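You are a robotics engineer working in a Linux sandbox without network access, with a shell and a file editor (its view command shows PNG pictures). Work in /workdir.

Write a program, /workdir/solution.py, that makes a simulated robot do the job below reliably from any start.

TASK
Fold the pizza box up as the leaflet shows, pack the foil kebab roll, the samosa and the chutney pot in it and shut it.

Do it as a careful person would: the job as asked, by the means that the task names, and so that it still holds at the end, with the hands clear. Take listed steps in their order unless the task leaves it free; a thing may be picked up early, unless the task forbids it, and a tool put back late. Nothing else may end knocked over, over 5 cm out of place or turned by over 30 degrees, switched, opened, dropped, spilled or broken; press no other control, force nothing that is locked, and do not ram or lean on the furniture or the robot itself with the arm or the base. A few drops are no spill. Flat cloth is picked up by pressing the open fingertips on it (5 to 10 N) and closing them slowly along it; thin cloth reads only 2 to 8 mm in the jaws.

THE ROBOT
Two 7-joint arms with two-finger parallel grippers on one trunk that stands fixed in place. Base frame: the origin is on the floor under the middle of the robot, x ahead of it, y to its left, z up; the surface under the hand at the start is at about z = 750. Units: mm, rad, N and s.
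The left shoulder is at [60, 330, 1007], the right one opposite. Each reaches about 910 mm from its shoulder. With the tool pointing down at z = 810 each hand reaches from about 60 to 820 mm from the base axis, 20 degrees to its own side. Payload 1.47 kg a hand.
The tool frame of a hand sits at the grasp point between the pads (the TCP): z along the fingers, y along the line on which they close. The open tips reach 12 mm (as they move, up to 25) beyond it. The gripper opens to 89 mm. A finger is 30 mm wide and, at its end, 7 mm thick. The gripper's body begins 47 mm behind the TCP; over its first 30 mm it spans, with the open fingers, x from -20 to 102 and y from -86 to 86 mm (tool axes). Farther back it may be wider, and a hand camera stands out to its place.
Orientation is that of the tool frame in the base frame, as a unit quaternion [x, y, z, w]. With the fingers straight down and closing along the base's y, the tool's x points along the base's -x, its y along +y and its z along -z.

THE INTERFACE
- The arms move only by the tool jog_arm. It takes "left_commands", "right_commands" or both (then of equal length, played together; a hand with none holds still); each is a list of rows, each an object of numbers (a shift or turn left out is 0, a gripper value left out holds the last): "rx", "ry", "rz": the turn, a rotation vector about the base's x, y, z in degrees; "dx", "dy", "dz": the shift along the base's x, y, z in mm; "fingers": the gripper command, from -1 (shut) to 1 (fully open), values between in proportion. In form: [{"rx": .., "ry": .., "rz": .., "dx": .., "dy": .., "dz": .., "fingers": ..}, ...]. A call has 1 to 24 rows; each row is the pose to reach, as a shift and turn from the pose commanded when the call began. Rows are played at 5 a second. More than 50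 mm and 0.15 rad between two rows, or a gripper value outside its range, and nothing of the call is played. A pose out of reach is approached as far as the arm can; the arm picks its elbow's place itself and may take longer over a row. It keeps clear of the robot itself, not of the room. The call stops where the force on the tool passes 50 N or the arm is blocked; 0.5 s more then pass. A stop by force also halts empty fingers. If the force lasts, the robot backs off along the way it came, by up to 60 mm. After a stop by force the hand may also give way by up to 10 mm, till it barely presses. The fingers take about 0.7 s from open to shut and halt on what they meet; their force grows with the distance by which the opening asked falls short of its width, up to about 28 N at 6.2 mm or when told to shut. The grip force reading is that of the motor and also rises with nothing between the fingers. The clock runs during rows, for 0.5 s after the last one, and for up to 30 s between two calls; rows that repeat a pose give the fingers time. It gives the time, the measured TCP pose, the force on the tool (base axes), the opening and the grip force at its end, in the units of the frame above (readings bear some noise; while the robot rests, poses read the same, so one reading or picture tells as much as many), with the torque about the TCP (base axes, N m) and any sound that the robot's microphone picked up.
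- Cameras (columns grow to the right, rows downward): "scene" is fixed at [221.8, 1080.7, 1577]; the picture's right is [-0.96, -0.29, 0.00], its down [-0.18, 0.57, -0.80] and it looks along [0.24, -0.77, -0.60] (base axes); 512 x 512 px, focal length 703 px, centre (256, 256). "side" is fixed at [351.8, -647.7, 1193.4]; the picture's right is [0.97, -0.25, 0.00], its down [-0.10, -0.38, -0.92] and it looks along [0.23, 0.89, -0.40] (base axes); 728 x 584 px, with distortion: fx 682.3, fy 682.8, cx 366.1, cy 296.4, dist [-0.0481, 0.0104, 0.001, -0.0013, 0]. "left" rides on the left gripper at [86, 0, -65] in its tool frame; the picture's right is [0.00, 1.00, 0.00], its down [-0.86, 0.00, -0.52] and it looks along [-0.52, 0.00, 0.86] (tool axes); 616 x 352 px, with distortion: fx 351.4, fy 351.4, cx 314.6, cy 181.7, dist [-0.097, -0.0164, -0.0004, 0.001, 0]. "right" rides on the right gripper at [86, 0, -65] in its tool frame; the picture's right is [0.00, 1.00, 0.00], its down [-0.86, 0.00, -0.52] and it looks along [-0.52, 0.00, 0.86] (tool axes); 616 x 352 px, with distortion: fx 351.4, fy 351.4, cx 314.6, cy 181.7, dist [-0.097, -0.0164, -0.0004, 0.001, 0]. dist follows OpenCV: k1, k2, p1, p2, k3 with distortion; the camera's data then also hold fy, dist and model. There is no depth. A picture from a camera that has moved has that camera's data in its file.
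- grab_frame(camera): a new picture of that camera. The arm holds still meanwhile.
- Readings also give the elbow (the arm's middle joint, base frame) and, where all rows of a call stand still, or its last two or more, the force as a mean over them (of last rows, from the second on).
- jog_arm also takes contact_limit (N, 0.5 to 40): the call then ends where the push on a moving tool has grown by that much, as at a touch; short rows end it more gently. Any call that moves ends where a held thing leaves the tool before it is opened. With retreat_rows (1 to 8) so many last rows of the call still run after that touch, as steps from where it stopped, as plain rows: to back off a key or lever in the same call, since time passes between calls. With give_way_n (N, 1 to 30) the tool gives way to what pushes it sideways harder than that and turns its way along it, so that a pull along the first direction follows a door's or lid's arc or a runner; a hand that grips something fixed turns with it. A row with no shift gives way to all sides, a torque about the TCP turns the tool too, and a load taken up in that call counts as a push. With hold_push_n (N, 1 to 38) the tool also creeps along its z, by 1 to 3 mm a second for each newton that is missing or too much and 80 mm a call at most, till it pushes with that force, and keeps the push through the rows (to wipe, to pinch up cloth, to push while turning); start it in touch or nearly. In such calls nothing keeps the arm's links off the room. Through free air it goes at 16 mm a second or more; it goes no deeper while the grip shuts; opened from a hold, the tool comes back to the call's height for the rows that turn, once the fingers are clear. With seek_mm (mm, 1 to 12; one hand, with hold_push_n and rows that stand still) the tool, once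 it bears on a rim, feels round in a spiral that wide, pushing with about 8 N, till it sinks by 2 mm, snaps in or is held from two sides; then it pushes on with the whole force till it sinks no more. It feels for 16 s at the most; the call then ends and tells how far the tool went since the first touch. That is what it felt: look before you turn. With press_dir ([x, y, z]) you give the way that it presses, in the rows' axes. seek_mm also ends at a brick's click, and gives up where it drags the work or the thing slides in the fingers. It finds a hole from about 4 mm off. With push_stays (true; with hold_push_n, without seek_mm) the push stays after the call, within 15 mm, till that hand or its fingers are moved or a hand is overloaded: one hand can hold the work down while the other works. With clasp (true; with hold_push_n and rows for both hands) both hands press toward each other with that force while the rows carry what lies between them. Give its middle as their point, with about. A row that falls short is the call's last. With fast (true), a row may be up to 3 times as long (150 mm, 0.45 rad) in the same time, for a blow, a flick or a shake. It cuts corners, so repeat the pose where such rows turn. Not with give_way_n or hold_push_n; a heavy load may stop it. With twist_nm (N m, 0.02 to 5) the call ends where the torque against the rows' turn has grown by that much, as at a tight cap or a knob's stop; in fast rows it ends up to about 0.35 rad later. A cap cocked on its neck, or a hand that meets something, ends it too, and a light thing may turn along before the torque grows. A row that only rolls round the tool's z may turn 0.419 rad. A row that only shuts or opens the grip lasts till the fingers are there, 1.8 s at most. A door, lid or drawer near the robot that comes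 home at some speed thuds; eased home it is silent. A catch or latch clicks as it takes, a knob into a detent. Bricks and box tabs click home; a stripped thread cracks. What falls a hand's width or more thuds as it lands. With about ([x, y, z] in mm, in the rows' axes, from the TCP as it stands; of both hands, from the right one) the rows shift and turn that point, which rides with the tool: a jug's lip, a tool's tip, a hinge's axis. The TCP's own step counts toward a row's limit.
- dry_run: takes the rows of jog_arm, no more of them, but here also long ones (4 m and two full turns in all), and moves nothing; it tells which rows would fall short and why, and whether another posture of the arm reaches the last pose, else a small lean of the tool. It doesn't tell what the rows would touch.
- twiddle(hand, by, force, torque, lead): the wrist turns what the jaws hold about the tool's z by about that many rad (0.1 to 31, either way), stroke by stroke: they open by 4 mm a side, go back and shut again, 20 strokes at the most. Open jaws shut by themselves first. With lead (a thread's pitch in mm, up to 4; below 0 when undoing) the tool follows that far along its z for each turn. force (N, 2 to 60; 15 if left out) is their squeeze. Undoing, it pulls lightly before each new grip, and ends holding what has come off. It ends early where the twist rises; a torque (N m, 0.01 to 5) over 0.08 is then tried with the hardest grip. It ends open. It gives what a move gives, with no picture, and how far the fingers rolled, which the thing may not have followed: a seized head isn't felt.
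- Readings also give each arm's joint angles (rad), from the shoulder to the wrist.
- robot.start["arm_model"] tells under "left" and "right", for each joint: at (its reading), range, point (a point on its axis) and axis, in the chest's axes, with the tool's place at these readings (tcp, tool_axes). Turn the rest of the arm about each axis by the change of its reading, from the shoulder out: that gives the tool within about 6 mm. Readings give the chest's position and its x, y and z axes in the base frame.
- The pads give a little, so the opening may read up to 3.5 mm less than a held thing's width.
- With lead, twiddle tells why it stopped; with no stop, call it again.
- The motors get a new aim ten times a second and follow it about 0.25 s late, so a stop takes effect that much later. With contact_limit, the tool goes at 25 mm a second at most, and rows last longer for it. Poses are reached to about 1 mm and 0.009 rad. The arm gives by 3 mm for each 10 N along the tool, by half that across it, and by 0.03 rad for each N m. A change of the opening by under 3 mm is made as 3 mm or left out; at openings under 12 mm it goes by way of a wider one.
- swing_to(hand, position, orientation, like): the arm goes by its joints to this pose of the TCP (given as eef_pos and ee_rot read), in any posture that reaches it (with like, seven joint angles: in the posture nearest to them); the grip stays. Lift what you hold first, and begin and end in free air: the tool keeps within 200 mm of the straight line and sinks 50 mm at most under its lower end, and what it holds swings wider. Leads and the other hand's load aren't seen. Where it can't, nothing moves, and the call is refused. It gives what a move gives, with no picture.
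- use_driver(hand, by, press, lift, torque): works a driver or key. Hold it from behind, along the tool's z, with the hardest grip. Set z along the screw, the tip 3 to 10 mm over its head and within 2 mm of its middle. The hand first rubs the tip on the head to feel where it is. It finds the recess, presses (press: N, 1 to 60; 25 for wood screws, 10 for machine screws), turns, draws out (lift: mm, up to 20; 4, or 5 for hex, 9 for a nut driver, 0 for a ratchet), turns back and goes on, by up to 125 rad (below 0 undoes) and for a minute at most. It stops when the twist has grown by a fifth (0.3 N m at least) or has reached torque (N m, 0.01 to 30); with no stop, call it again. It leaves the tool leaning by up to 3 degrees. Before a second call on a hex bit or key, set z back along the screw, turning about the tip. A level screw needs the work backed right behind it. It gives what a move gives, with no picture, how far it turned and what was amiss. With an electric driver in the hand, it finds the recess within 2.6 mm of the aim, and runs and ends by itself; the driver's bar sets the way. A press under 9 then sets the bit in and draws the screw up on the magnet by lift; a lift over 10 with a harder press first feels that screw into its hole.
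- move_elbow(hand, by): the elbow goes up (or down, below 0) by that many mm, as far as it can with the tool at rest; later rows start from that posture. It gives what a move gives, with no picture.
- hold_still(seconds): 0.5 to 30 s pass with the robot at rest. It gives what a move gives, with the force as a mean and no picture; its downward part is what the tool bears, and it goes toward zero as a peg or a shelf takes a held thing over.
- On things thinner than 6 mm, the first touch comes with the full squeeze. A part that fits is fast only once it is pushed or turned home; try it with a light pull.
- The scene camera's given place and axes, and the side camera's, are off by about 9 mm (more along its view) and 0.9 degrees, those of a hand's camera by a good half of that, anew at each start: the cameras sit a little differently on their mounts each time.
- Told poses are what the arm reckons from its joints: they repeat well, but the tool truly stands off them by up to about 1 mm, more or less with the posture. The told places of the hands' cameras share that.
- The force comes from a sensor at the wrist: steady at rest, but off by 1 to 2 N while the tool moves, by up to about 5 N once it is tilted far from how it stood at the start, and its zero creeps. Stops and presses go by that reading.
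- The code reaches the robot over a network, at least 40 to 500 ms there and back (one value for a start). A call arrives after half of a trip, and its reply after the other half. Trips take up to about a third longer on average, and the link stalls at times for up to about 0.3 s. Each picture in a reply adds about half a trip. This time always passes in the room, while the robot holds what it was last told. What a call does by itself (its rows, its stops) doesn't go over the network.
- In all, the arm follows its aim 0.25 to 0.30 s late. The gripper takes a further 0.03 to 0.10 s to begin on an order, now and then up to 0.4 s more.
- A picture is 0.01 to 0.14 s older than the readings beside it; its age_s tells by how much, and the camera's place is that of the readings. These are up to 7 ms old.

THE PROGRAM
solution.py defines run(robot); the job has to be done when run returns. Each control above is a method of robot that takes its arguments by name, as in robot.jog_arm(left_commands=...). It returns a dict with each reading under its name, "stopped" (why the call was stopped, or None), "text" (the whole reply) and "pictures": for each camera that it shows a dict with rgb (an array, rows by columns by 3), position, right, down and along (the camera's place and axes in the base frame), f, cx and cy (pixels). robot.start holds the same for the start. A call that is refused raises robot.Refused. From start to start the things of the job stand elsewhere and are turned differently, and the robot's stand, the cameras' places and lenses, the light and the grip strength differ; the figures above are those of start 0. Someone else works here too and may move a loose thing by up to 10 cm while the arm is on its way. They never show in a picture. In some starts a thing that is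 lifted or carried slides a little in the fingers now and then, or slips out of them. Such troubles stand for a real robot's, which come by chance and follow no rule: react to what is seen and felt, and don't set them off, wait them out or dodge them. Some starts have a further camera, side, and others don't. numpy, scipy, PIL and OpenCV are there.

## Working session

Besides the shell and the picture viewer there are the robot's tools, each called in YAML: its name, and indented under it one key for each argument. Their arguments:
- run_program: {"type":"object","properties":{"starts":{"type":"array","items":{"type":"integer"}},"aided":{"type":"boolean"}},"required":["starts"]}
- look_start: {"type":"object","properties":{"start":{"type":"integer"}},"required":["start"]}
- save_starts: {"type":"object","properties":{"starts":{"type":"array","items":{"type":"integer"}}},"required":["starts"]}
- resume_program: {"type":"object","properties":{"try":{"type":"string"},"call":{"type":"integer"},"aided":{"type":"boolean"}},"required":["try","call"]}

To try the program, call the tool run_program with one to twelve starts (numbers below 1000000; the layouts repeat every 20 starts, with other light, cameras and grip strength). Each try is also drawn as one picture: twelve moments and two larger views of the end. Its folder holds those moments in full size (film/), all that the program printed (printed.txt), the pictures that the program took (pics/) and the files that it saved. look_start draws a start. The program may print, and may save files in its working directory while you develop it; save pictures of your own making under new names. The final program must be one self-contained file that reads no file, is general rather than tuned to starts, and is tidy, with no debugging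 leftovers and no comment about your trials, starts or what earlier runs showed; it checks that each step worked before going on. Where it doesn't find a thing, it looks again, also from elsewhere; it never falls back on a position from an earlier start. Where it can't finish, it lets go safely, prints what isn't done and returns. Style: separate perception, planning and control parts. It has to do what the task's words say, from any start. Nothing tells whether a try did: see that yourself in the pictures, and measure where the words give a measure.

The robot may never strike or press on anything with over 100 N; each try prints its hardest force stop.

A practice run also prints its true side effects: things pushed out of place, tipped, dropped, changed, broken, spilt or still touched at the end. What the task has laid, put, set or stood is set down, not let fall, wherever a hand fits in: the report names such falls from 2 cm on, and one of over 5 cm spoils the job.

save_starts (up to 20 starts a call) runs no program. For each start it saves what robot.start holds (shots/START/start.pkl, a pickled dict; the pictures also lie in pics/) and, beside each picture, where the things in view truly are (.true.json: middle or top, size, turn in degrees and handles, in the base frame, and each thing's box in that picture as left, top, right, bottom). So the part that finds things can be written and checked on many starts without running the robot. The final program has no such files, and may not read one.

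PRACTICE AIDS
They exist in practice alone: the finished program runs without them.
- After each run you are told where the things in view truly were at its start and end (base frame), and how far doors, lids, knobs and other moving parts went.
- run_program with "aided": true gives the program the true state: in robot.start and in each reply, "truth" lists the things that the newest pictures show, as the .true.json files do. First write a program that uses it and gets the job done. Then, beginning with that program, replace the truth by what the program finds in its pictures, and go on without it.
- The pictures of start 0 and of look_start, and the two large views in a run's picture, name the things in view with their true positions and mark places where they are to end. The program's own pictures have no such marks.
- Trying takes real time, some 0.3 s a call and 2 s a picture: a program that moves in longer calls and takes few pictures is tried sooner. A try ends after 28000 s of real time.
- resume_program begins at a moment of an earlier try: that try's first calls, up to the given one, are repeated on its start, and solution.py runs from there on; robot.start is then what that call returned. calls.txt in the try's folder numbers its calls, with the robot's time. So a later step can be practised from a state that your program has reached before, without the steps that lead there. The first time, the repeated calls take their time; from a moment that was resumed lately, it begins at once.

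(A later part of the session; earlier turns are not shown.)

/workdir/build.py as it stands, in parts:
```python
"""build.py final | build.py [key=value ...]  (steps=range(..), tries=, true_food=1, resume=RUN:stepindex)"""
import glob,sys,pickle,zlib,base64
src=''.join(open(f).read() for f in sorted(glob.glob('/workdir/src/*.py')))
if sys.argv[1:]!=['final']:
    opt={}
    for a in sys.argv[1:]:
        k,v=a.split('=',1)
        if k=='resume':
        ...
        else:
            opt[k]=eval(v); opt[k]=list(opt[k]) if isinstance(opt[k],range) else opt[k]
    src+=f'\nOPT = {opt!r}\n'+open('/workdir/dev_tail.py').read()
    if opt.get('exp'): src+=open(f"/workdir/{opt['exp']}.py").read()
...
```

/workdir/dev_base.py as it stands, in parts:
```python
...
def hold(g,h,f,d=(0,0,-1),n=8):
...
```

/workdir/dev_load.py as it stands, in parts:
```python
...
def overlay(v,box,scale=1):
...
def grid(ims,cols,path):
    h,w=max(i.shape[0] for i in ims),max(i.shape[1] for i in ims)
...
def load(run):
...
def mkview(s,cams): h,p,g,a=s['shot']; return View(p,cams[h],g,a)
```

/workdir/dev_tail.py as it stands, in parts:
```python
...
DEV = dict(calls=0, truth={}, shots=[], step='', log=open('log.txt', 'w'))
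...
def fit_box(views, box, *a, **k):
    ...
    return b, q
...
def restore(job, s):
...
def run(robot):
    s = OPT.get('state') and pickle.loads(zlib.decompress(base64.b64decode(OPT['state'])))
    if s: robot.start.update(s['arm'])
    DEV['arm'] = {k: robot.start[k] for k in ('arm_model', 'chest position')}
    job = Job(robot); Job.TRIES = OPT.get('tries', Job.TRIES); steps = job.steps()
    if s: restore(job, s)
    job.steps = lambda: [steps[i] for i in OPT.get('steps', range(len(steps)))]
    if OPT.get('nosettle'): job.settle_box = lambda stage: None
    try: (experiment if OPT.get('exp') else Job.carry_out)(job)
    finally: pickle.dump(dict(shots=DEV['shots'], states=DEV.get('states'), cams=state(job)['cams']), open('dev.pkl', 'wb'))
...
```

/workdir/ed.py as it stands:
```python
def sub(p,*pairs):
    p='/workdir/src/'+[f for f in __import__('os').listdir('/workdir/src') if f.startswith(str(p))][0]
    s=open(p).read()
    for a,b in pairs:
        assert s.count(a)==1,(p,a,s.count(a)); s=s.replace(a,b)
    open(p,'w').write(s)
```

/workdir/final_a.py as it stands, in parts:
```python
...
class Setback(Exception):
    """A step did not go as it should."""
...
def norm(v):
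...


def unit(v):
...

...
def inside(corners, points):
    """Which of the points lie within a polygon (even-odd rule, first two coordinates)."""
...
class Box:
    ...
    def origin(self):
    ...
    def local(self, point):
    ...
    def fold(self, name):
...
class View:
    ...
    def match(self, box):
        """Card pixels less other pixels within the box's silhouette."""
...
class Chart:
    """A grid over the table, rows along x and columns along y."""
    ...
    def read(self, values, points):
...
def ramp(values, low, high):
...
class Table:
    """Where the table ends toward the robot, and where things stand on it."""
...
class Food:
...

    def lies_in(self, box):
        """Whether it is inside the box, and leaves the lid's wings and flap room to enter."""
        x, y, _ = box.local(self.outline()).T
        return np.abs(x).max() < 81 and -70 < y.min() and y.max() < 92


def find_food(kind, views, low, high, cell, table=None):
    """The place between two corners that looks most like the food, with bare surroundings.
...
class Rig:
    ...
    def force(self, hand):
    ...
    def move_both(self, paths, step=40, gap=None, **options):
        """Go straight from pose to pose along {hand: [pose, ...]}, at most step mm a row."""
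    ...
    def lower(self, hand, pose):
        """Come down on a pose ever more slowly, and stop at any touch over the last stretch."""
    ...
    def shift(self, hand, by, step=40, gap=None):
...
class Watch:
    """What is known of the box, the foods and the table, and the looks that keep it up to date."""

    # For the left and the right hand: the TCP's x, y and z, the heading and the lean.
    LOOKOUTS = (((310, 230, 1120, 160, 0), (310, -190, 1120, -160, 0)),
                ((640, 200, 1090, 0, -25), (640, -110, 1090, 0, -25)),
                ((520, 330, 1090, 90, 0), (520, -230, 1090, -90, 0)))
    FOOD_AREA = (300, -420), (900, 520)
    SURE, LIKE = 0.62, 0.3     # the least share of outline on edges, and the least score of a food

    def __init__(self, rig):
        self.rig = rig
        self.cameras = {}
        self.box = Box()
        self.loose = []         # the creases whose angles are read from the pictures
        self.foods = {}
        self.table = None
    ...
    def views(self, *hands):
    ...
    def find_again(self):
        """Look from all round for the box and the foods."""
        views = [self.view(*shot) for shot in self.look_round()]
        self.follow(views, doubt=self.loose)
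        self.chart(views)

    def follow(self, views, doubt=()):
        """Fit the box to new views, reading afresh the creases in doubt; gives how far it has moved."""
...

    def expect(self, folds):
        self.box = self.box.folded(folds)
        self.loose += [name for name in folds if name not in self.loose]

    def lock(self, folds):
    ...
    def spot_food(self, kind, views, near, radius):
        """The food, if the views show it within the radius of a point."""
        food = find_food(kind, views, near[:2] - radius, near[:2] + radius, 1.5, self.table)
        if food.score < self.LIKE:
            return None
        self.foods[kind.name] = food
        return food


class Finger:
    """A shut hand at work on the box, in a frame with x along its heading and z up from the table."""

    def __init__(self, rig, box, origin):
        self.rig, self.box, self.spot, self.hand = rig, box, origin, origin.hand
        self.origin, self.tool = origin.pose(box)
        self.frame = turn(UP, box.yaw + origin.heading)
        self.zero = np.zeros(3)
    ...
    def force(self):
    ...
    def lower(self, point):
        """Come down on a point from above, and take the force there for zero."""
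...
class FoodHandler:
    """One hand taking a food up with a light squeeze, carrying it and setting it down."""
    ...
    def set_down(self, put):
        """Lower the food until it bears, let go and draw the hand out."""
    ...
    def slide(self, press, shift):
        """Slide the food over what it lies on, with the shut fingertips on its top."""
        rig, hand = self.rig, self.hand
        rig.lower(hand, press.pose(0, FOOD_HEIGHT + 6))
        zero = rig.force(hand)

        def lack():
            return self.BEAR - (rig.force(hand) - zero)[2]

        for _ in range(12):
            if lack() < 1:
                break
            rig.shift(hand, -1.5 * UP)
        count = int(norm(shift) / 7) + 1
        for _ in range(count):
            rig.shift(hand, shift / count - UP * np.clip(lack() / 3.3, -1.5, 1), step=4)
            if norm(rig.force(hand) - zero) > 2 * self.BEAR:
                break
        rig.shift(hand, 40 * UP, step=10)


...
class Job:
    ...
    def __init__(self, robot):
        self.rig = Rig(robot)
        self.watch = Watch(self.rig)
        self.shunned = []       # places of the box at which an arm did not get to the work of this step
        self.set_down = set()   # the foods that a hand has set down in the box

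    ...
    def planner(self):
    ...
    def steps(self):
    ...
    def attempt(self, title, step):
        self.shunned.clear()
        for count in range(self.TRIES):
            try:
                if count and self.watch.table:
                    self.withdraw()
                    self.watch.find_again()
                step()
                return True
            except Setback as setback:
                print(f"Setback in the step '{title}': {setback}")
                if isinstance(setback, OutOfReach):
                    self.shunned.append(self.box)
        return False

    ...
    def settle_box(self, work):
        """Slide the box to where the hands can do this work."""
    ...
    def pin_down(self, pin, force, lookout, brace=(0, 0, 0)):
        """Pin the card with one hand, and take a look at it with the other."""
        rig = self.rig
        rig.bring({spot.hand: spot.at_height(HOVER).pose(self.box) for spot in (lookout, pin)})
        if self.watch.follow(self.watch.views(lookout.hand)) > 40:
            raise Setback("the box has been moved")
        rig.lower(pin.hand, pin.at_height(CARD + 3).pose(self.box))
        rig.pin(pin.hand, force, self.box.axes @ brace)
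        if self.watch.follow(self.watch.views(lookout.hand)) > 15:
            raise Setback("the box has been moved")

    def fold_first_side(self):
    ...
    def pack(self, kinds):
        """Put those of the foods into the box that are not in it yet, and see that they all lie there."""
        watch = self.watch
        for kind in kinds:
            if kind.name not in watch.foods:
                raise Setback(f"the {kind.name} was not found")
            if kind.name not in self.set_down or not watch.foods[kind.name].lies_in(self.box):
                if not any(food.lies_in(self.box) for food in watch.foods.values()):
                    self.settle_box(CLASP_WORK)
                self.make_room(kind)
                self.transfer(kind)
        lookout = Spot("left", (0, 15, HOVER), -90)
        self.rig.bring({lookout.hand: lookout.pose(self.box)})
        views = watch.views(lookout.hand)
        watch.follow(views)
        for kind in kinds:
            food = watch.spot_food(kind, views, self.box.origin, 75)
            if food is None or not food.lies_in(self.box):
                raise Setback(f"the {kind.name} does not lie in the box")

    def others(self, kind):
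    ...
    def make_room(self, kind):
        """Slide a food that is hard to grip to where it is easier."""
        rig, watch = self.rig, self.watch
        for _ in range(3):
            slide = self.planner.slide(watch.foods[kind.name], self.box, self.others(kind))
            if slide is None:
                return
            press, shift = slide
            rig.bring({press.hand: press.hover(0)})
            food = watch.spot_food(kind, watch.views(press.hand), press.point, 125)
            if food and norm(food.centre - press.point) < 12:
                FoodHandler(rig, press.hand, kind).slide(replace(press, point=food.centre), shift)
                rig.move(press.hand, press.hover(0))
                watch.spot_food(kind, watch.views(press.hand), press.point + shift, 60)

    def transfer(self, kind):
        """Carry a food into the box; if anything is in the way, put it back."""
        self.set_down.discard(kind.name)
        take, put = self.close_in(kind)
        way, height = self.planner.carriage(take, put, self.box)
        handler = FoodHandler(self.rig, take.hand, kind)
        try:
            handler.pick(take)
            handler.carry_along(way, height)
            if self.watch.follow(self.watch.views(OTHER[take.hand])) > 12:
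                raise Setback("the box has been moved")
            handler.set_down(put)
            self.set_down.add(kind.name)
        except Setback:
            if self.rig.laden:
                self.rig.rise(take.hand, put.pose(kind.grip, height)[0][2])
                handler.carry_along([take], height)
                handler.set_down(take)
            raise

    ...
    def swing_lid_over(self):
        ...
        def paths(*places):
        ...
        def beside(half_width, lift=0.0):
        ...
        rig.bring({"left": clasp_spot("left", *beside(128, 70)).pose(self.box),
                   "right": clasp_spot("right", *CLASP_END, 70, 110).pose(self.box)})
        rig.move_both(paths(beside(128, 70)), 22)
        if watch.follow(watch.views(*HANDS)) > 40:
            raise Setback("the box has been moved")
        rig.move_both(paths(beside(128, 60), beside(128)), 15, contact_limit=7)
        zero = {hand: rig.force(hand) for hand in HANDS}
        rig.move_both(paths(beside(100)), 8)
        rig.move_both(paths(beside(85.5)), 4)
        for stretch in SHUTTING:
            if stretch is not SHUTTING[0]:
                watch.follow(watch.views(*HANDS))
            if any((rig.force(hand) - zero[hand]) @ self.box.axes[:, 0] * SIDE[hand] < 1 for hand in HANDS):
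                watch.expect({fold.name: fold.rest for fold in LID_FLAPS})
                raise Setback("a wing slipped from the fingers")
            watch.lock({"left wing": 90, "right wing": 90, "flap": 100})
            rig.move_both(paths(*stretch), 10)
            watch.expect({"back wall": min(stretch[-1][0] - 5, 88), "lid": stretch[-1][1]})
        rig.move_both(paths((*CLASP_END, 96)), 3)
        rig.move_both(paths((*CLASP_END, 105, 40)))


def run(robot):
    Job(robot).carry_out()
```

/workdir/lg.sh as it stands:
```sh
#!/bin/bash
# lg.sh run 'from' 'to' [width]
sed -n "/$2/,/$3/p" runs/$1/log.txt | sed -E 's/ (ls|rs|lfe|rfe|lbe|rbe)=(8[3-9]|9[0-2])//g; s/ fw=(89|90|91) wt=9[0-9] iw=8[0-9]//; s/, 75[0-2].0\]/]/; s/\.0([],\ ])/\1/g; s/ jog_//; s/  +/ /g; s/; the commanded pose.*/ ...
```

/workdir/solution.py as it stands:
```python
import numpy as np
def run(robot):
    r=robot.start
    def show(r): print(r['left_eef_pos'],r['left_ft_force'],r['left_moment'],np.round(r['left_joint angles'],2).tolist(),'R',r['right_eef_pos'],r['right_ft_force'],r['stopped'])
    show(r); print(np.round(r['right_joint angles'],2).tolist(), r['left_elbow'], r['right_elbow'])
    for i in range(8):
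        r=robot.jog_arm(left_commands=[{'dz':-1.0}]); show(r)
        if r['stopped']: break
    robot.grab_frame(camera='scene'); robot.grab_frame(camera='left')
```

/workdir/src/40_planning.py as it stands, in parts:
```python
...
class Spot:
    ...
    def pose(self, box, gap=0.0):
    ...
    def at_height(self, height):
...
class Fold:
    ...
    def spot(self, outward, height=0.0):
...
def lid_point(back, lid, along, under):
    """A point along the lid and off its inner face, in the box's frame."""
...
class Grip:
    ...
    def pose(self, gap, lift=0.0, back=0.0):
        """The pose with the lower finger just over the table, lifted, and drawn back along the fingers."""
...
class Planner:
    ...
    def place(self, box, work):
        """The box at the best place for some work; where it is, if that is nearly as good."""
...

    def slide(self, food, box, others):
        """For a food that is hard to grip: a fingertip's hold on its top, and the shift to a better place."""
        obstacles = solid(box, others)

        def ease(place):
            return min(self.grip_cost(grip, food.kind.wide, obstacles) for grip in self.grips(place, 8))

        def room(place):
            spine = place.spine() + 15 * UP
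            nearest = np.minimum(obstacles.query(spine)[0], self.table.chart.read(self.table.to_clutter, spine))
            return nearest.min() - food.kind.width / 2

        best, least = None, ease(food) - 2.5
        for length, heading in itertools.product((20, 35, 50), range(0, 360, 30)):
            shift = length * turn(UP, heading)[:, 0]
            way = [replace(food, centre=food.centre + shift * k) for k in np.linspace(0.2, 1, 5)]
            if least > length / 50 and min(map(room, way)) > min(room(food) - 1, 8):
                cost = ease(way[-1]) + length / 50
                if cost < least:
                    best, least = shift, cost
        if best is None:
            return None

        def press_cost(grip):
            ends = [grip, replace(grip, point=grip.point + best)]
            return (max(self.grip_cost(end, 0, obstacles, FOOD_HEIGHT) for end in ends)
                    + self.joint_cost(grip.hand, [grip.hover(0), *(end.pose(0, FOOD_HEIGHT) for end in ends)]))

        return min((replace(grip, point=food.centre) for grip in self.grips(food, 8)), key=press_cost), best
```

```bash
cd /workdir; nproc; cat > t34.py <<'E'
# foods seen in the single looks of the folding steps: true and false scores near the hand
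import sys; from dev_load import *
from multiprocessing import Pool
cv2.setNumThreads(1)
def job(run):
    S,cams=load(run); D=pickle.load(open(f'/workdir/runs/{run}/dev.pkl','rb'))
    st=pickle.loads(D['states']['fold one side up']); t=Table.__new__(Table); t.chart=Chart((150,-600),(950,800),2.5); t.edge=st['table'][0]
    t.to_clutter,t.to_things=(np.float32(ndimage.distance_transform_edt(m==0)*2.5) for m in st['table'][1:])
    out=[]
    for i,s in enumerate(S):
        if not s['step'].startswith(('fold','stand','raise')): continue
        v=mkview(s,cams); pos,ax=v.told
        if pos[2]>1060: continue
        tool=ax@CAMERA_AXES.T; tcp=pos-tool@CAMERA_PLACE
        for k in KINDS:
            f=find_food(k,[v],tcp[:2]-110,tcp[:2]+110,2.5,t); T=s['truth'].get(k.name)
            d=norm(f.centre[:2]-T['centre'][:2]); dt=np.abs(tcp[:2]-T['centre'][:2]).max()
            out.append((run,i,k.name,f.score,d,dt,norm(f.centre[:2]-tcp[:2])))
    return out
runs=[p.split('/')[-2] for p in sorted(glob.glob('runs/10[46]_*/dev.pkl')+glob.glob('runs/075_*/dev.pkl'))]
with Pool(8) as p: R=sum(p.map(job,runs),[])
pickle.dump(R,open('t34.pkl','wb'))
for k in KINDS:
    r=[x for x in R if x[2]==k.name]
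    false=sorted([x for x in r if x[4]>25],key=lambda x:-x[3]); near=[x for x in r if x[5]<90]
    print(k.name,len(r),'false top',[(x[0][4:],x[1],round(x[3],2),round(x[4])) for x in false[:8]])
    print('   within 90:',len(near),'scores',np.percentile([x[3] for x in near],[0,10,50,90]).round(2) if near else '', 'err',np.percentile([x[4] for x in near if x[3]>.45],[50,90,100]).round(1) if near else '')
E
time python3 t34.py
```

```text
2
foil kebab roll 1072 false top [('start81', 13, 0.52, 28), ('start81', 14, 0.51, 31), ('start81', 15, 0.49, 30), ('start79', 29, 0.46, 483), ('start43', 32, 0.46, 465), ('start79', 28, 0.46, 485), ('start43', 33, 0.44, 469), ('start47', 24, 0.44, 494)]
   within 90: 29 scores [0.2  0.31 0.72 0.78] err [2.  3.5 5. ]
samosa 1072 false top [('start47', 32, 0.45, 390), ('start61', 34, 0.45, 343), ('start63', 36, 0.45, 364), ('start62', 36, 0.44, 337), ('start88', 36, 0.43, 375), ('start61', 36, 0.43, 326), ('start69', 32, 0.43, 378), ('start44', 32, 0.43, 396)]
   within 90: 80 scores [0.   0.18 0.54 0.84] err [ 6.7  9.6 15.2]
chutney pot 1072 false top [('start61', 26, 0.13, 432), ('start61', 27, 0.1, 432), ('start79', 28, 0.08, 475), ('start43', 33, 0.08, 368), ('start79', 29, 0.08, 474), ('start72', 29, 0.07, 509), ('start43', 28, 0.07, 490), ('start78', 28, 0.07, 520)]
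   within 90: 15 scores [0.09 0.1  0.36 0.74] err [2.8 4.1 4.7]
real	0m44.193s
user	1m24.237s
sys	0m2.878s
```

```bash
cd /workdir; python3 - <<'E'
import glob,re,collections,numpy as np
Q=collections.defaultdict(list); low=[]
for f in sorted(glob.glob('runs/075_*/log.txt')+glob.glob('runs/078_*/log.txt')+glob.glob('runs/10[46]_*/log.txt')):
    step=''
    for l in open(f):
        if l.startswith('STEP'): step=l[5:].split(' call')[0]
        m=re.match(r'FIT (\d+) q=([\d.]+) err (\S+) (\S+) (\S+)',l)
        if m:
            q=float(m[2]); Q[step].append(q)
            if q<0.6 and 'shut' not in step: low.append((f[5:-8],step[:22],l.strip()[4:110]))
for s,q in Q.items(): print(s[:30].ljust(30),len(q),np.percentile(q,[0,2,10,50]).round(2))
for x in low: print(*x)
E
```

```text
find the blank and the foods   34 [0.9  0.91 0.92 0.98]
fold one side up               145 [0.46 0.55 0.81 0.93]
fold the other side up         296 [0.76 0.79 0.85 0.93]
fold the back ears in          256 [0.05 0.72 0.78 0.85]
fold the front ears in         242 [0.68 0.74 0.89 0.98]
stand the front wall up and ro 272 [0.75 0.88 0.93 1.  ]
fold the lid's right wing up   204 [0.7  0.8  0.87 0.92]
fold the lid's flap up         140 [0.84 0.88 0.91 0.97]
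fold the lid's left wing up    152 [0.83 0.87 0.89 0.92]
raise the lid                  138 [0.7  0.77 0.85 0.91]
pack the foil kebab roll       167 [0.62 0.66 0.86 0.94]
pack the samosa                89 [0.02 0.03 0.86 0.96]
pack the chutney pot           58 [0.81 0.84 0.91 0.97]
shut the lid                   223 [0.37 0.51 0.68 0.92]
075_start76 fold the back ears in 18 q=0.05 err 6.2 24.0 -10.0 ls=89/89.7 lfe=-38/-38.9 lbe=-41/-38.8 rs=95/82.8 rfe=-38/-40.4 rbe=86/99.1
075_start76 fold the back ears in 18 q=0.46 err -7.7 57.2 1.1 ls=88/89.7 lfe=-38/-38.9 lbe=-41/-38.8 rs=95/82.8 rfe=-38/-40.4 rbe=86/99.1
075_start76 fold the back ears in 18 q=0.44 err -6.9 51.0 0.7 ls=88/89.7 lfe=-37/-38.9 lbe=-41/-38.8 rs=95/82.8 rfe=-38/-40.4 rbe=-28/99.1
078_start45 fold one side up 8 q=0.46 err -3.1 2.2 0.1
078_start45 fold one side up 8 q=0.55 err -4.3 4.1 0.1
078_start45 fold one side up 15 q=0.53 err -4.0 3.7 0.0
078_start45 fold one side up 15 q=0.55 err -4.1 3.9 0.0
078_start45 fold one side up 16 q=0.55 err -3.4 4.2 0.1
078_start45 fold one side up 16 q=0.55 err -3.4 4.3 0.1
078_start48 pack the samosa 83 q=0.03 err -18.8 -76.5 -68.4 rlw=53/50.3 lf=121/98.5 llw=48/46.0 bw=26/24.9 l=-1/-1.5
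078_start48 pack the samosa 89 q=0.02 err 17.2 40.3 74.2 rlw=53/50.2 lf=121/98.5 llw=47/46.0 bw=26/24.8 l=-4/-1.5
078_start48 pack the samosa 92 q=0.02 err -42.8 -72.0 -60.4 rlw=52/50.2 lf=98/98.5 llw=48/46.0 bw=24/24.6 l=-1/-1.5
078_start48 pack the samosa 92 q=0.42 err 30.3 -48.0 0.7 rlw=52/50.2 lf=98/98.5 llw=48/46.0 bw=22/24.6 l=-3/-1.5
078_start48 pack the samosa 101 q=0.03 err -17.9 -47.6 -69.5 rlw=52/50.2 lf=124/98.4 llw=48/46.0 bw=24/24.1 l=-2/-1.6
078_start48 pack the samosa 101 q=0.55 err -16.5 -19.7 -0.4 rlw=49/50.2 lf=124/98.4 llw=48/46.0 bw=22/24.1 l=-2/-1.6
```

```bash
cd /workdir; cat > t35.py <<'E'
from dev_load import *
ims=[]
for run,idx in (('078_start43',(56,61)),('078_start45',(80,)),('078_start54',(90,)),('078_start51',(96,)),('078_start40',(117,))):
    S,cams=load(run)
    for i in idx:
        v=mkview(S[i],cams); b=Box(*S[i]['box'])
        ch=Chart(b.origin[:2]-130,b.origin[:2]+130,1)
        rgb=ch.of(v,np.float32(overlay(v,None)),24)
        tint=np.linalg.norm(cv2.GaussianBlur(ch.of(v,v.colour,24),(0,0),2),axis=2)
        ims+= [np.uint8(rgb),np.uint8(255*ramp(tint,.34,.2)*ch.of(v,v.seen,24))]
grid(ims,4,'v.png')
E
python3 t35.py
```

```text
(no output)
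```

View /workdir/v.png

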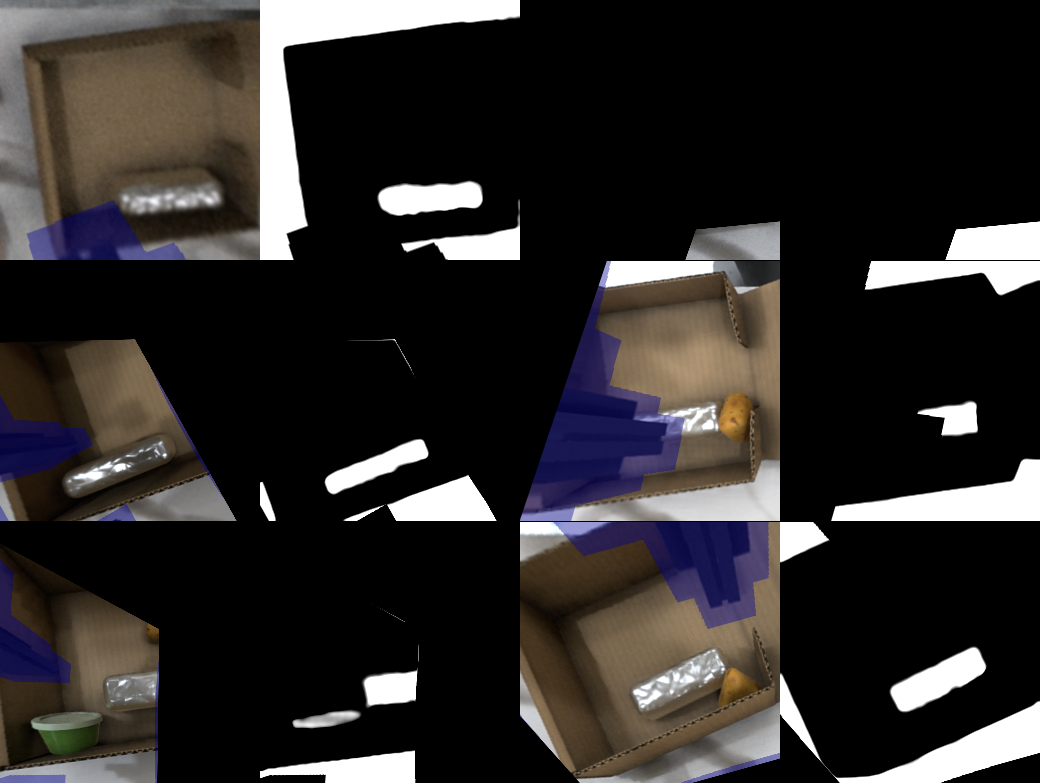

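```bash
cd /workdir; python3 - <<'E'
from ed import sub
sub('52',
("SURE, LIKE = 0.62, 0.3     #","SURE, LIKE = 0.62, 0.2     #"),
("""        self.follow(views, doubt=self.loose)
""","""        self.follow(views, doubt=[name for name in PANELS if name in self.loose])
"""),
("""    def expect(self, folds):
""","""    def trim(self, views):
        \"\"\"Follow a box that the hands hold. From so near a fit is rough, and a poor one is left out.\"\"\"
        box, sureness = fit_box(views, self.box, self.loose)
        if sureness > self.SURE / 2:
            self.box = box

    def expect(self, folds):
"""),
("""        self.foods[kind.name] = food
        return food
""","""        self.foods[kind.name] = food
        return food

    def food_moved_to(self, views, point):
        \"\"\"Whether the views show a food at a point, when it was last seen elsewhere.\"\"\"
        for food in self.foods.values():
            seen = find_food(food.kind, views, point[:2] - 55, point[:2] + 55, 2.5, self.table)
            if seen.score > 0.5 and norm(seen.centre - food.centre) > 35:
                return True
        return False
"""))
sub('35',
("""    def lies_in(self, box):
""","""    def within_walls(self, box):
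        return bool(inside(PANELS["base"].corners, box.local(self.centre)))

    def lies_in(self, box):
"""))
sub('40',
("""    def slide(self, food, box, others):
        \"\"\"For a food that is hard to grip: a fingertip's hold on its top, and the shift to a better place.\"\"\"
""","""    def slide(self, food, box, others, anyway):
        \"\"\"For a food that is hard to grip, or anyway: a fingertip's hold on its top, and a shift to more room.\"\"\"
"""),
("best, least = None, ease(food) - 2.5","best, least = None, np.inf if anyway else ease(food) - 2.5"))
sub('55',
("""        \"\"\"Slide the food over what it lies on, with the shut fingertips on its top.\"\"\"
        rig, hand = self.rig, self.hand
        rig.lower(hand, press.pose(0, FOOD_HEIGHT + 6))
""","""        \"\"\"Slide the food with the shut fingertips on its top; one that stands on edge tips over flat.\"\"\"
        rig, hand = self.rig, self.hand
        rig.lower(hand, press.pose(0, self.kind.width + 6))
"""),
("""        for _ in range(12):
            if lack() < 1:
                break
            rig.shift(hand, -1.5 * UP)
""","""        for _ in np.arange(FOOD_HEIGHT - 18, self.kind.width, 1.5):
            if lack() < 1:
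                break
            rig.shift(hand, -1.5 * UP)
"""))
sub('60',
("""        self.shunned = []       # places""","""        self.retries = 0        # how often the step at hand has failed
        self.shunned = []       # places"""),
("""        for count in range(self.TRIES):
            try:
                if count and self.watch.table:
""","""        for self.retries in range(self.TRIES):
            try:
                if self.retries and self.watch.table:
"""),
("""        if self.watch.follow(self.watch.views(lookout.hand)) > 15:
            raise Setback("the box has been moved")
""","""        views = self.watch.views(lookout.hand)
        if self.watch.follow(views) > 15:
            raise Setback("the box has been moved")
        if not self.retries and self.watch.food_moved_to(views, self.box.at(lookout.tip)):
            raise Setback("a food has been moved into the way")
"""),
("""            if kind.name not in self.set_down or not watch.foods[kind.name].lies_in(self.box):
""","""            # A food that fell into the box is taken up and set down anew, unless that keeps failing.
            if self.retries == self.TRIES - 1 and watch.foods[kind.name].lies_in(self.box):
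                self.packed.add(kind.name)
            if kind.name not in self.packed or not watch.foods[kind.name].lies_in(self.box):
"""),
("self.set_down = set()   # the foods that a hand has set down in the box","self.packed = set()     # the foods that are to stay as they lie in the box"),
("self.set_down.discard(kind.name)","self.packed.discard(kind.name)"),
("self.set_down.add(kind.name)","self.packed.add(kind.name)"),
("""        \"\"\"Slide a food that is hard to grip to where it is easier.\"\"\"
        rig, watch = self.rig, self.watch
        for _ in range(3):
            slide = self.planner.slide(watch.foods[kind.name], self.box, self.others(kind))
""","""        \"\"\"Slide a food that is hard to grip, or that has fallen into the box, to where it is easier.\"\"\"
        rig, watch = self.rig, self.watch
        fallen = watch.foods[kind.name].within_walls(self.box)
        for _ in range(4):
            slide = self.planner.slide(watch.foods[kind.name], self.box, self.others(kind), fallen)
"""),
("""            if food and norm(food.centre - press.point) < 12:
                FoodHandler(rig, press.hand, kind).slide(replace(press, point=food.centre), shift)
""","""            if food and norm(food.centre - press.point) < 15:
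                fallen = False
                FoodHandler(rig, press.hand, kind).slide(replace(press, point=food.centre + 4 * unit(shift)), shift)
"""),
("""        rig.move_both(paths(beside(85.5)), 4)
        for stretch in SHUTTING:
            if stretch is not SHUTTING[0]:
                watch.follow(watch.views(*HANDS))
            if any((rig.force(hand) - zero[hand]) @ self.box.axes[:, 0] * SIDE[hand] < 1 for hand in HANDS):
                watch.expect({fold.name: fold.rest for fold in LID_FLAPS})
                raise Setback("a wing slipped from the fingers")
            watch.lock({"left wing": 90, "right wing": 90, "flap": 100})
            rig.move_both(paths(*stretch), 10)
            watch.expect({"back wall": min(stretch[-1][0] - 5, 88), "lid": stretch[-1][1]})
        rig.move_both(paths((*CLASP_END, 96)), 3)
        rig.move_both(paths((*CLASP_END, 105, 40)))
""","""        rig.move_both(paths(beside(85.5)), 4)
        try:
            for stretch in SHUTTING:
                if stretch is not SHUTTING[0]:
                    watch.trim(watch.views(*HANDS))
                if any((rig.force(hand) - zero[hand]) @ self.box.axes[:, 0] * SIDE[hand] < 1 for hand in HANDS):
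                    raise Setback("a wing slipped from the fingers")
                watch.lock({"left wing": 90, "right wing": 90, "flap": 100})
                rig.move_both(paths(*stretch), 10)
                watch.expect({"back wall": min(stretch[-1][0] - 5, 88), "lid": stretch[-1][1]})
        except Setback:
            watch.expect({"back wall": 30, "lid": 10, **{fold.name: fold.rest for fold in LID_FLAPS}})
            self.unclasp(45, 0)
            raise
        self.unclasp(9, 40)

    def unclasp(self, apart, lift):
        \"\"\"Ease both fingers off the wings at once, so that neither turns the box, and draw them away.\"\"\"
        for out, up, step in ((10.5, 0, 3), (apart, lift, 20)):
            self.rig.move_both({hand: [(position + self.box.axes @ vec(out * SIDE[hand], 0, up), axes)]
                                for hand, (position, axes) in self.rig.aim.items()}, step)
"""))
s=open('dev_tail.py').read()
s=s.replace("""    if s: restore(job, s)
""","""    if s: restore(job, s); job.packed = {n for n, f in job.watch.foods.items() if f.lies_in(job.box)}
    if OPT.get('after_drop'):
        job.rig.aim = {h: job.rig.pose(h) for h in HANDS}; DEV['calls'] = OPT['after_drop']; pack = job.pack; first = []
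        def failing(kinds):
            if not first: first.append(1); raise Setback('test drop')
            pack(kinds)
        job.pack = failing; steps = Job.steps(job)
""")
s+="""
if OPT.get('let_slip') is not None:
    _trim = Watch.trim; TRIMS = []
    def trim(self, views):
        _trim(self, views); TRIMS.append(1)
        if len(TRIMS) == OPT['let_slip']: raise Setback('test stop')
    Watch.trim = trim
"""
open('dev_tail.py','w').write(s)
E
python3 build.py 'steps=[13]' tries=4 let_slip=3 "resume=106_start102:shut the lid"
```

```text
shut the lid call 594
2229 lines
```

resume_program:
  try: "106_start102"
  call: 594
  aided: true

```text
start 102: the program ran to its end; ended at 1138 s after 79 calls; force stops 0; side effects: none; picture: runs/108_start102/film.png
truly, at the start (base frame, mm): pizza box middle [496.0, -21.0, 751.0], turned 1.0 degrees; foil kebab roll middle [710.0, -33.0, 764.0], turned -93.0 degrees; pizza box inside top [496.0, -19.0, 753.0], turned 1.0 degrees; samosa middle [684.0, 210.0, 764.0], turned 135.0 degrees; chutney pot middle [730.0, -138.0, 764.0], turned -68.0 degrees; pizza box back wall middle [493.0, 102.0, 751.0], turned to 0.0 degrees (shut 90.0, open 0.0); pizza box left lid wing middle [383.0, 221.0, 751.0], turned to 0.0 degrees (shut 90.0, open 0.0); pizza box lid middle [491.0, 220.0, 751.0], turned to 0.0 degrees (shut 90.0, open 0.0); pizza box left back ear middle [375.0, 99.0, 751.0], turned to 0.0 degrees (shut 90.0, open 0.0); pizza box right lid wing middle [598.0, 226.0, 751.0], turned to 0.0 degrees (shut 90.0, open 0.0); toothpick holder middle [429.0, -261.0, 764.0], turned -46.0 degrees; pizza box lid flap middle [488.0, 333.0, 751.0], turned to 0.0 degrees (shut 90.0, open 0.0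); pizza box right back ear middle [611.0, 104.0, 751.0], turned to 0.0 degrees (shut 90.0, open 0.0); holder cap middle [404.0, -284.0, 764.0], turned -49.0 degrees; pizza box left side middle [378.0, -24.0, 751.0], turned to 0.0 degrees (shut 90.0, open 0.0); pizza box left front ear middle [381.0, -146.0, 751.0], turned to -0.0 degrees (shut 90.0, open 0.0)
truly, at the end (base frame, mm): pizza box middle [470.0, 0.0, 751.0], turned 15.0 degrees; foil kebab roll middle [506.0, 28.0, 767.0], turned -75.0 degrees; pizza box inside top [470.0, 2.0, 753.0], turned 15.0 degrees; samosa middle [419.0, 35.0, 767.0], turned 105.0 degrees; chutney pot middle [438.0, -34.0, 767.0], turned -174.0 degrees; holder cap middle [405.0, -285.0, 764.0], turned 134.0 degrees; toothpick holder middle [429.0, -261.0, 764.0], turned 134.0 degrees; pizza box left front ear middle [434.0, -106.0, 778.0], turned to 89.6 degrees (shut 90.0, open 0.0); pizza box wall top middle [494.0, -90.0, 804.0], turned to 93.5 degrees (shut 90.0, open 0.0); curry plate middle [446.0, -417.0, 764.0], turned -50.0 degrees; pizza box front wall middle [495.0, -94.0, 778.0], turned to 89.5 degrees (shut 90.0, open 0.0); pizza box inner wall middle [493.0, -87.0, 778.0], turned to 85.7 degrees (shut 90.0, open 0.0); jug lid middle [632.0, -502.0, 970.0], turned 28.0 degrees; pizza box left side middle [381.0, -24.0, 778.0], turned to 89.6 degrees (shut 90.0, open 0.0); pizza box lid flap middle [491.0, -79.0, 776.0], turned to 99.5 degrees (shut 90.0, open 0.0); pizza box left lid wing middle [385.0, -21.0, 780.0], turned to 88.0 degrees (shut 90.0, open 0.0)
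truly, parts that move: pizza box back wall turns from 90 (shut) to 0 (open) degrees: 0 at the start, -0.1 to 90.5 on the way, 90.4 at the end; pizza box left lid wing turns from 90 (shut) to 0 (open) degrees: 0 at the start, -0.2 to 94.3 on the way, 88 at the end; pizza box lid turns from 90 (shut) to 0 (open) degrees: 0 at the start, -1.1 to 91.9 on the way, 91.9 at the end; pizza box left back ear turns from 90 (shut) to 0 (open) degrees: 0 at the start, -74.6 to 151.4 on the way, 90 at the end; pizza box right lid wing turns from 90 (shut) to 0 (open) degrees: 0 at the start, 0 to 96.8 on the way, 88 at the end; pizza box lid flap turns from 90 (shut) to 0 (open) degrees: 0 at the start, 0 to 171.1 on the way, 99.5 at the end; pizza box right back ear turns from 90 (shut) to 0 (open) degrees: 0 at the start, -76.7 to 151.2 on the way, 90 at the end; pizza box left side turns from 90 (shut) to 0 (open) degrees: 0 at the start, 0 to 159.9 on the way, 89.6 at the end
Setback in the step 'shut the lid': test stop
Setback in the step 'shut the lid': stopped in row 4 (left hand): the force on the tool changed by as much as was asked; the commanded pose now lies on the row's line, as far along as the tool got
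The box is packed and shut.
```

```bash
cd /workdir; ./lg.sh 108_start102 'STEP shut the lid' 'DONE' 175 | grep -v -E 'swin|FOOD' | sed -n '9,44p'
```

```text
 # 607 1030.1 l [572. 41.1 940. ] F[5. 0.4 2. ] g0.0/16.1 r [363.9 -5.4 938.6] F[-4.3 -0.8 1.9] g0.0/16 [[472, 1] 12 bw=68 l=23 lf=99 llw=93 rlw=93]
FIT 5 q=0.58 err -1.4 -1.8 1.7 bw=90/67.7 l=24/22.5
 # 610 1032.4 l [577.6 12.1 907.9] F[4.4 1.3 1.7] g0.0/15.8 r [370.9 -40.8 905.5] F[-3.8 -0.8 0.4] g0.0/16.5 [[471, 1] 14 bw=68 l=42 lf=99 llw=92 rlw=92]
FIT 7 q=0.50 err -1.1 -1.4 1 bw=89/67.7 l=45/41.8
 # 613 1034.4 l [586.5 13.2 906.4] F[-0.1 0.3 0.5] g0.0/17.4 r [362. -43.8 905.7] F[ 0.5 -0.3 0.5] g0.0/16.8 [[471, 1] 14 bw=68 l=42 lf=99 llw=86 rlw=86]
 # 614 1035.6 l [629.4 24.4 906. ] F[-0.4 0.5 0.8] g0.0/17.6 r [318.7 -54.7 905.6] F[ 0.3 -0.6 0.5] g0.0/17.6 [[471, 1] 14 bw=68 l=42 lf=99 llw=86 rlw=86]
 # 615 1037.2 l [629.6 24.5 939.6] F[-0.3 0.3 0.4] g0.0/17.8 [[471, 1] 14 bw=68 l=42 lf=99 llw=86 rlw=86]
 # 616 1038 r [318.1 -55. 939.6] F[ 0.3 -0.3 0.7] g0.0/17.1 [[471, 1] 14 bw=68 l=42 lf=99 llw=86 rlw=86]
 # 619 1047.9 l [ 330.2 330.1 1080. ] F[-0.5 0.6 0.1] g0.0/18 r [ 329.9 -269.8 1079.7] F[ 0.2 -0.3 0.4] g0.0/17.1 [[471, 1] 14 bw=90 l=42 lf=99 llw=86 rlw=86]
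FIT 13 q=0.47 err -0.8 -1.5 0.3 bw=29/90.5 l=10/41.9 rlw=49/85.7 lf=100/99 llw=49/85.7
FIT 13 q=0.47 err -0.8 -1.5 0.3 bw=29/90.5 l=10/41.9 rlw=49/85.7 lf=100/99 llw=49/85.7
FIT 13 q=0.89 err -0.7 -1.5 0.3 bw=89/90.5 l=42/41.9 rlw=56/85.7 lf=99/99 llw=87/85.7
FIT 14 q=0.71 err 0 0.7 -0.5 bw=89/90.5 l=42/43.6 rlw=56/86 lf=99/99 llw=87/86.0
 # 635 1078.2 l [382.1 -23.4 944.6] F[-0.4 0.6 -0.2] g36.0/0 [[470, 0] 15 bw=90 l=44 lf=99 llw=86 rlw=86]
 # 636 1079.5 l [382. -22.2 883.8] F[-0.5 0.9 1.4] g36.0/0.2 [[470, 0] 15 bw=90 l=63 lf=99 llw=88 rlw=88]
 # 637 1082.4 l [382. -22.8 827.2] F[-0.2 0.2 5.1] g36.4/0.4 [[470, 0] 15 bw=90 l=91 lf=99 llw=88 rlw=88]
 # 638 1083.7 l [382.6 -22.6 826. ] F[-0.3 -0.2 3.8] g36.0/0.1 [[470, 0] 15 bw=90 l=92 lf=100 llw=88 rlw=88] stopped in row 4 (left hand): the force on the tool changed by as 
SETBACK stopped in row 4 (left hand): the force on the tool changed by as much as was asked
 # 639 1085.6 l [381.4 -22.6 826.5] F[-0.4 0.5 -0.2] g50.0/0 [[470, 0] 15 bw=90 l=92 lf=100 llw=88 rlw=88]
 # 640 1086.8 l [381.4 -22.5 939. ] F[-0.1 1.1 0.1] g49.6/0.1 [[470, 0] 15 bw=90 l=92 lf=100 llw=88 rlw=88]
 # 642 1090.4 l [ 330.2 330.4 1079.7] F[-0.4 0.5 -0.1] g0.0/17.6 r [ 330.2 -270.2 1080. ] F[ 0.3 -0.2 0.3] g0.0/16.5 [[470, 0] 15 bw=90 l=92 lf=100 llw=88 rlw=88]
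FIT 20 q=0.85 err -0.7 -0.8 0.1 bw=91/90.4 l=36/91.9 rlw=57/88 lf=99/99.5 llw=88/88.0
FIT 20 q=0.92 err -0.8 -0.8 0 bw=92/90.4 l=89/91.9 rlw=82/88 lf=99/99.5 llw=88/88.0
FIT 21 q=0.95 err -1.3 1.2 -0.1 bw=90/90.4 l=89/91.9 rlw=82/88 lf=99/99.5 llw=88/88.0
FIT 21 q=0.95 err -1.3 1.2 -0.1 bw=89/90.4 l=89/91.9 rlw=82/88 lf=99/99.5 llw=88/88.0
 # 658 1118.9 l [480.9 -41.8 903.5] F[-0.3 0.5 0. ] g0.0/18 [[470, 0] 15 bw=90 l=92 lf=100 llw=88 rlw=88]
 # 659 1120.3 l [480.5 -41. 883.4] F[-0.4 0.5 0. ] g0.0/18.2 [[470, 0] 15 bw=90 l=92 lf=100 llw=88 rlw=88]
 # 660 1121.5 l [480.8 -41.5 869.1] F[-0.3 0.6 0. ] g0.0/18.2 [[470, 0] 15 bw=90 l=92 lf=100 llw=88 rlw=88]
 # 661 1122.6 l [480.8 -41.1 858.5] F[-0.4 0.5 -0.1] g0.0/18 [[470, 0] 15 bw=90 l=92 lf=100 llw=88 rlw=88]
 # 662 1123.6 l [480.2 -41.2 849.1] F[-0.7 0.4 -0.2] g0.0/18 [[470, 0] 15 bw=90 l=92 lf=100 llw=88 rlw=88]
 # 663 1124.6 l [480.5 -41.9 841.5] F[-0.9 0.5 -0.3] g0.0/18 [[470, 0] 15 bw=90 l=92 lf=100 llw=88 rlw=88]
 # 664 1125.6 l [480.8 -42. 836.2] F[-0.2 0.4 -0.2] g0.0/17.8 [[470, 0] 15 bw=90 l=92 lf=100 llw=88 rlw=88]
 # 665 1126.5 l [481.2 -41.5 832. ] F[-0.6 0.5 -0.1] g0.0/17.7 [[470, 0] 15 bw=90 l=92 lf=100 llw=88 rlw=88]
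 # 666 1127.3 l [481.2 -41.6 828.8] F[-0.6 0.4 0. ] g0.0/17.4 [[470, 0] 15 bw=90 l=92 lf=100 llw=88 rlw=88]
 # 667 1128.1 l [481.1 -41.6 826.8] F[-0.5 0.4 0. ] g0.0/18.1 [[470, 0] 15 bw=90 l=92 lf=100 llw=88 rlw=88]
 # 668 1128.9 l [481. -41.5 824.4] F[-0.4 0.5 -0.2] g0.0/18.1 [[470, 0] 15 bw=90 l=92 lf=100 llw=88 rlw=88]
```

```bash
cd /workdir; python3 - <<'E'
from ed import sub
sub('60',
("""        for self.retries in range(self.TRIES):
            try:
                if self.retries and self.watch.table:
""","""        for count in range(self.TRIES):
            self.retries = count
            try:
                if count and self.watch.table:
"""),
("""        rig = self.rig
        if self.box.fold("lid") < 60:
            self.settle_box(CLASP_WORK)
""","""        \"\"\"Swing the lid over until its wings are inside the walls, then press it home with a finger.\"\"\"
        rig = self.rig

        def wings_inside():
            return self.box.fold("back wall") > 80 and self.box.fold("lid") > 35

        if not wings_inside():
            self.settle_box(CLASP_WORK)
"""),
("""        if self.box.fold("lid") < 60:
            raise Setback("the lid sprang open")
        finger = Finger(rig, self.box, lookout.at_height(0))
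        finger.go((0, 0, 130))
        finger.zero = rig.force(finger.hand)
""","""        if not wings_inside():
            raise Setback("the lid sprang open")
        finger = Finger(rig, self.box, lookout.at_height(0))
        finger.zero = rig.force(finger.hand)
        arc = np.arange(min(self.box.fold("lid"), 68) - 8, 66, 8)
        finger.go(*(lid_point(90, angle, 140, -12) - finger.spot.tip for angle in arc), step=20)
"""))
E
python3 build.py 'steps=[13]' tries=4 let_slip=3 "resume=106_start102:shut the lid"
```

```text
shut the lid call 594
2236 lines
```

resume_program:
  try: "106_start102"
  call: 594
  aided: true

```text
start 102: the program ran to its end; ended at 1146 s after 88 calls; force stops 0; side effects: none; picture: runs/109_start102/film.png
truly, at the start (base frame, mm): pizza box middle [496.0, -21.0, 751.0], turned 1.0 degrees; foil kebab roll middle [710.0, -33.0, 764.0], turned -93.0 degrees; pizza box inside top [496.0, -19.0, 753.0], turned 1.0 degrees; samosa middle [684.0, 210.0, 764.0], turned 135.0 degrees; chutney pot middle [730.0, -138.0, 764.0], turned -68.0 degrees; pizza box back wall middle [493.0, 102.0, 751.0], turned to 0.0 degrees (shut 90.0, open 0.0); pizza box left lid wing middle [383.0, 221.0, 751.0], turned to 0.0 degrees (shut 90.0, open 0.0); pizza box lid middle [491.0, 220.0, 751.0], turned to 0.0 degrees (shut 90.0, open 0.0); pizza box left back ear middle [375.0, 99.0, 751.0], turned to 0.0 degrees (shut 90.0, open 0.0); pizza box right lid wing middle [598.0, 226.0, 751.0], turned to 0.0 degrees (shut 90.0, open 0.0); toothpick holder middle [429.0, -261.0, 764.0], turned -46.0 degrees; pizza box lid flap middle [488.0, 333.0, 751.0], turned to 0.0 degrees (shut 90.0, open 0.0); pizza box right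 back ear middle [611.0, 104.0, 751.0], turned to 0.0 degrees (shut 90.0, open 0.0); holder cap middle [404.0, -284.0, 764.0], turned -49.0 degrees; pizza box left side middle [378.0, -24.0, 751.0], turned to 0.0 degrees (shut 90.0, open 0.0); pizza box left front ear middle [381.0, -146.0, 751.0], turned to -0.0 degrees (shut 90.0, open 0.0)
truly, at the end (base frame, mm): pizza box middle [473.0, -8.0, 751.0], turned 14.0 degrees; foil kebab roll middle [510.0, 20.0, 767.0], turned -76.0 degrees; chutney pot middle [441.0, -42.0, 767.0], turned -174.0 degrees; holder cap middle [405.0, -285.0, 764.0], turned 134.0 degrees; toothpick holder middle [429.0, -261.0, 764.0], turned 134.0 degrees; pizza box wall top middle [497.0, -99.0, 804.0], turned to 93.5 degrees (shut 90.0, open 0.0); curry plate middle [446.0, -417.0, 764.0], turned -50.0 degrees; pizza box front wall middle [498.0, -102.0, 778.0], turned to 89.5 degrees (shut 90.0, open 0.0); pizza box inner wall middle [496.0, -95.0, 778.0], turned to 85.7 degrees (shut 90.0, open 0.0); pizza box left lid wing middle [388.0, -29.0, 781.0], turned to 88.0 degrees (shut 90.0, open 0.0); pizza box lid flap middle [494.0, -89.0, 778.0], turned to 98.8 degrees (shut 90.0, open 0.0); pizza box left side middle [385.0, -31.0, 778.0], turned to 89.6 degrees (shut 90.0, open 0.0); jug lid middle [632.0, -502.0, 970.0], turned 28.0 degrees; pizza box left back ear middle [390.0, 66.0, 778.0], turned to 90.0 degrees (shut 90.0, open 0.0); pizza box back wall middle [449.0, 85.0, 778.0], turned to 90.4 degrees (shut 90.0, open 0.0); pizza box lid middle [472.0, -4.0, 802.0], turned to 91.0 degrees (shut 90.0, open 0.0)
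truly, parts that move: pizza box back wall turns from 90 (shut) to 0 (open) degrees: 0 at the start, 0 to 90.5 on the way, 90.4 at the end; pizza box left lid wing turns from 90 (shut) to 0 (open) degrees: 0 at the start, 0 to 92.9 on the way, 88 at the end; pizza box lid turns from 90 (shut) to 0 (open) degrees: 0 at the start, -1.2 to 91 on the way, 91 at the end; pizza box left back ear turns from 90 (shut) to 0 (open) degrees: 0 at the start, 0 to 90 on the way, 90 at the end; pizza box right lid wing turns from 90 (shut) to 0 (open) degrees: 0 at the start, 0 to 94.4 on the way, 88 at the end; pizza box lid flap turns from 90 (shut) to 0 (open) degrees: 0 at the start, 0 to 99 on the way, 98.8 at the end; pizza box right back ear turns from 90 (shut) to 0 (open) degrees: 0 at the start, 0 to 90 on the way, 90 at the end; pizza box left side turns from 90 (shut) to 0 (open) degrees: 0 at the start, 0 to 89.9 on the way, 89.6 at the end
Setback in the step 'shut the lid': test stop
Setback in the step 'shut the lid': the lid does not stay shut
The box is packed and shut.
```

```bash
cd /workdir; ./lg.sh 109_start102 'SETBACK' 'DONE' 150 | grep -v -E 'swin|FOOD' | sed -n '6,16p;$p'; python3 build.py 'steps=[11]' tries=4 after_drop=620 "resume=078_start40:pack the samosa"
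```

```text
FIT 13 q=0.85 err -0.5 -1.6 0 bw=89/90.5 l=43/41.6 rlw=56/85.5 lf=98/99 llw=86/85.4
FIT 14 q=0.96 err -0 0.6 -0.1 bw=90/90.5 l=43/41.6 rlw=56/85.5 lf=98/99 llw=86/85.4
FIT 14 q=0.96 err 0 0.6 -0.1 bw=90/90.5 l=43/41.6 rlw=56/85.5 lf=98/99 llw=86/85.4
 # 635 1077.7 l [475.7 -13.6 912. ] F[-0.1 1.7 1.2] g0.0/17.3 [[472, 0] 14 bw=90 l=54 lf=99 llw=88 rlw=88]
 # 636 1079.7 l [482.8 -40.9 885.3] F[-1.1 1.7 1.6] g0.0/17.7 [[473, -8] 14 bw=90 l=67 lf=99 llw=88 rlw=88]
 # 637 1080.9 l [482.6 -41.6 870.7] F[-0.3 -0.1 2.1] g0.0/17.8 [[473, -8] 14 bw=90 l=73 lf=99 llw=88 rlw=88]
 # 638 1081.9 l [482.5 -41.2 859.7] F[-0.1 -0.2 1.8] g0.0/17.4 [[473, -8] 14 bw=90 l=77 lf=99 llw=88 rlw=88]
 # 639 1083 l [482.2 -41.8 850.2] F[0. 0. 2.] g0.0/17.3 [[473, -8] 14 bw=90 l=81 lf=99 llw=88 rlw=88]
 # 640 1084 l [482.9 -41.5 842.6] F[ 0.3 -0.1 1.9] g0.0/17.5 [[473, -8] 14 bw=90 l=84 lf=99 llw=88 rlw=88]
 # 641 1085 l [482.2 -41.4 837.3] F[-0.1 -0.3 1.9] g0.0/17.3 [[473, -8] 14 bw=90 l=86 lf=99 llw=88 rlw=88]
 # 642 1085.8 l [482.5 -41.4 833.1] F[-0.6 0.1 2.6] g0.0/16.2 [[473, -8] 14 bw=90 l=88 lf=99 llw=88 rlw=88]
DONE shut the lid [[473, -8] 14 bw=90 l=91 lf=99 llw=88 rlw=88]
pack the samosa call 605
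2236 lines
```

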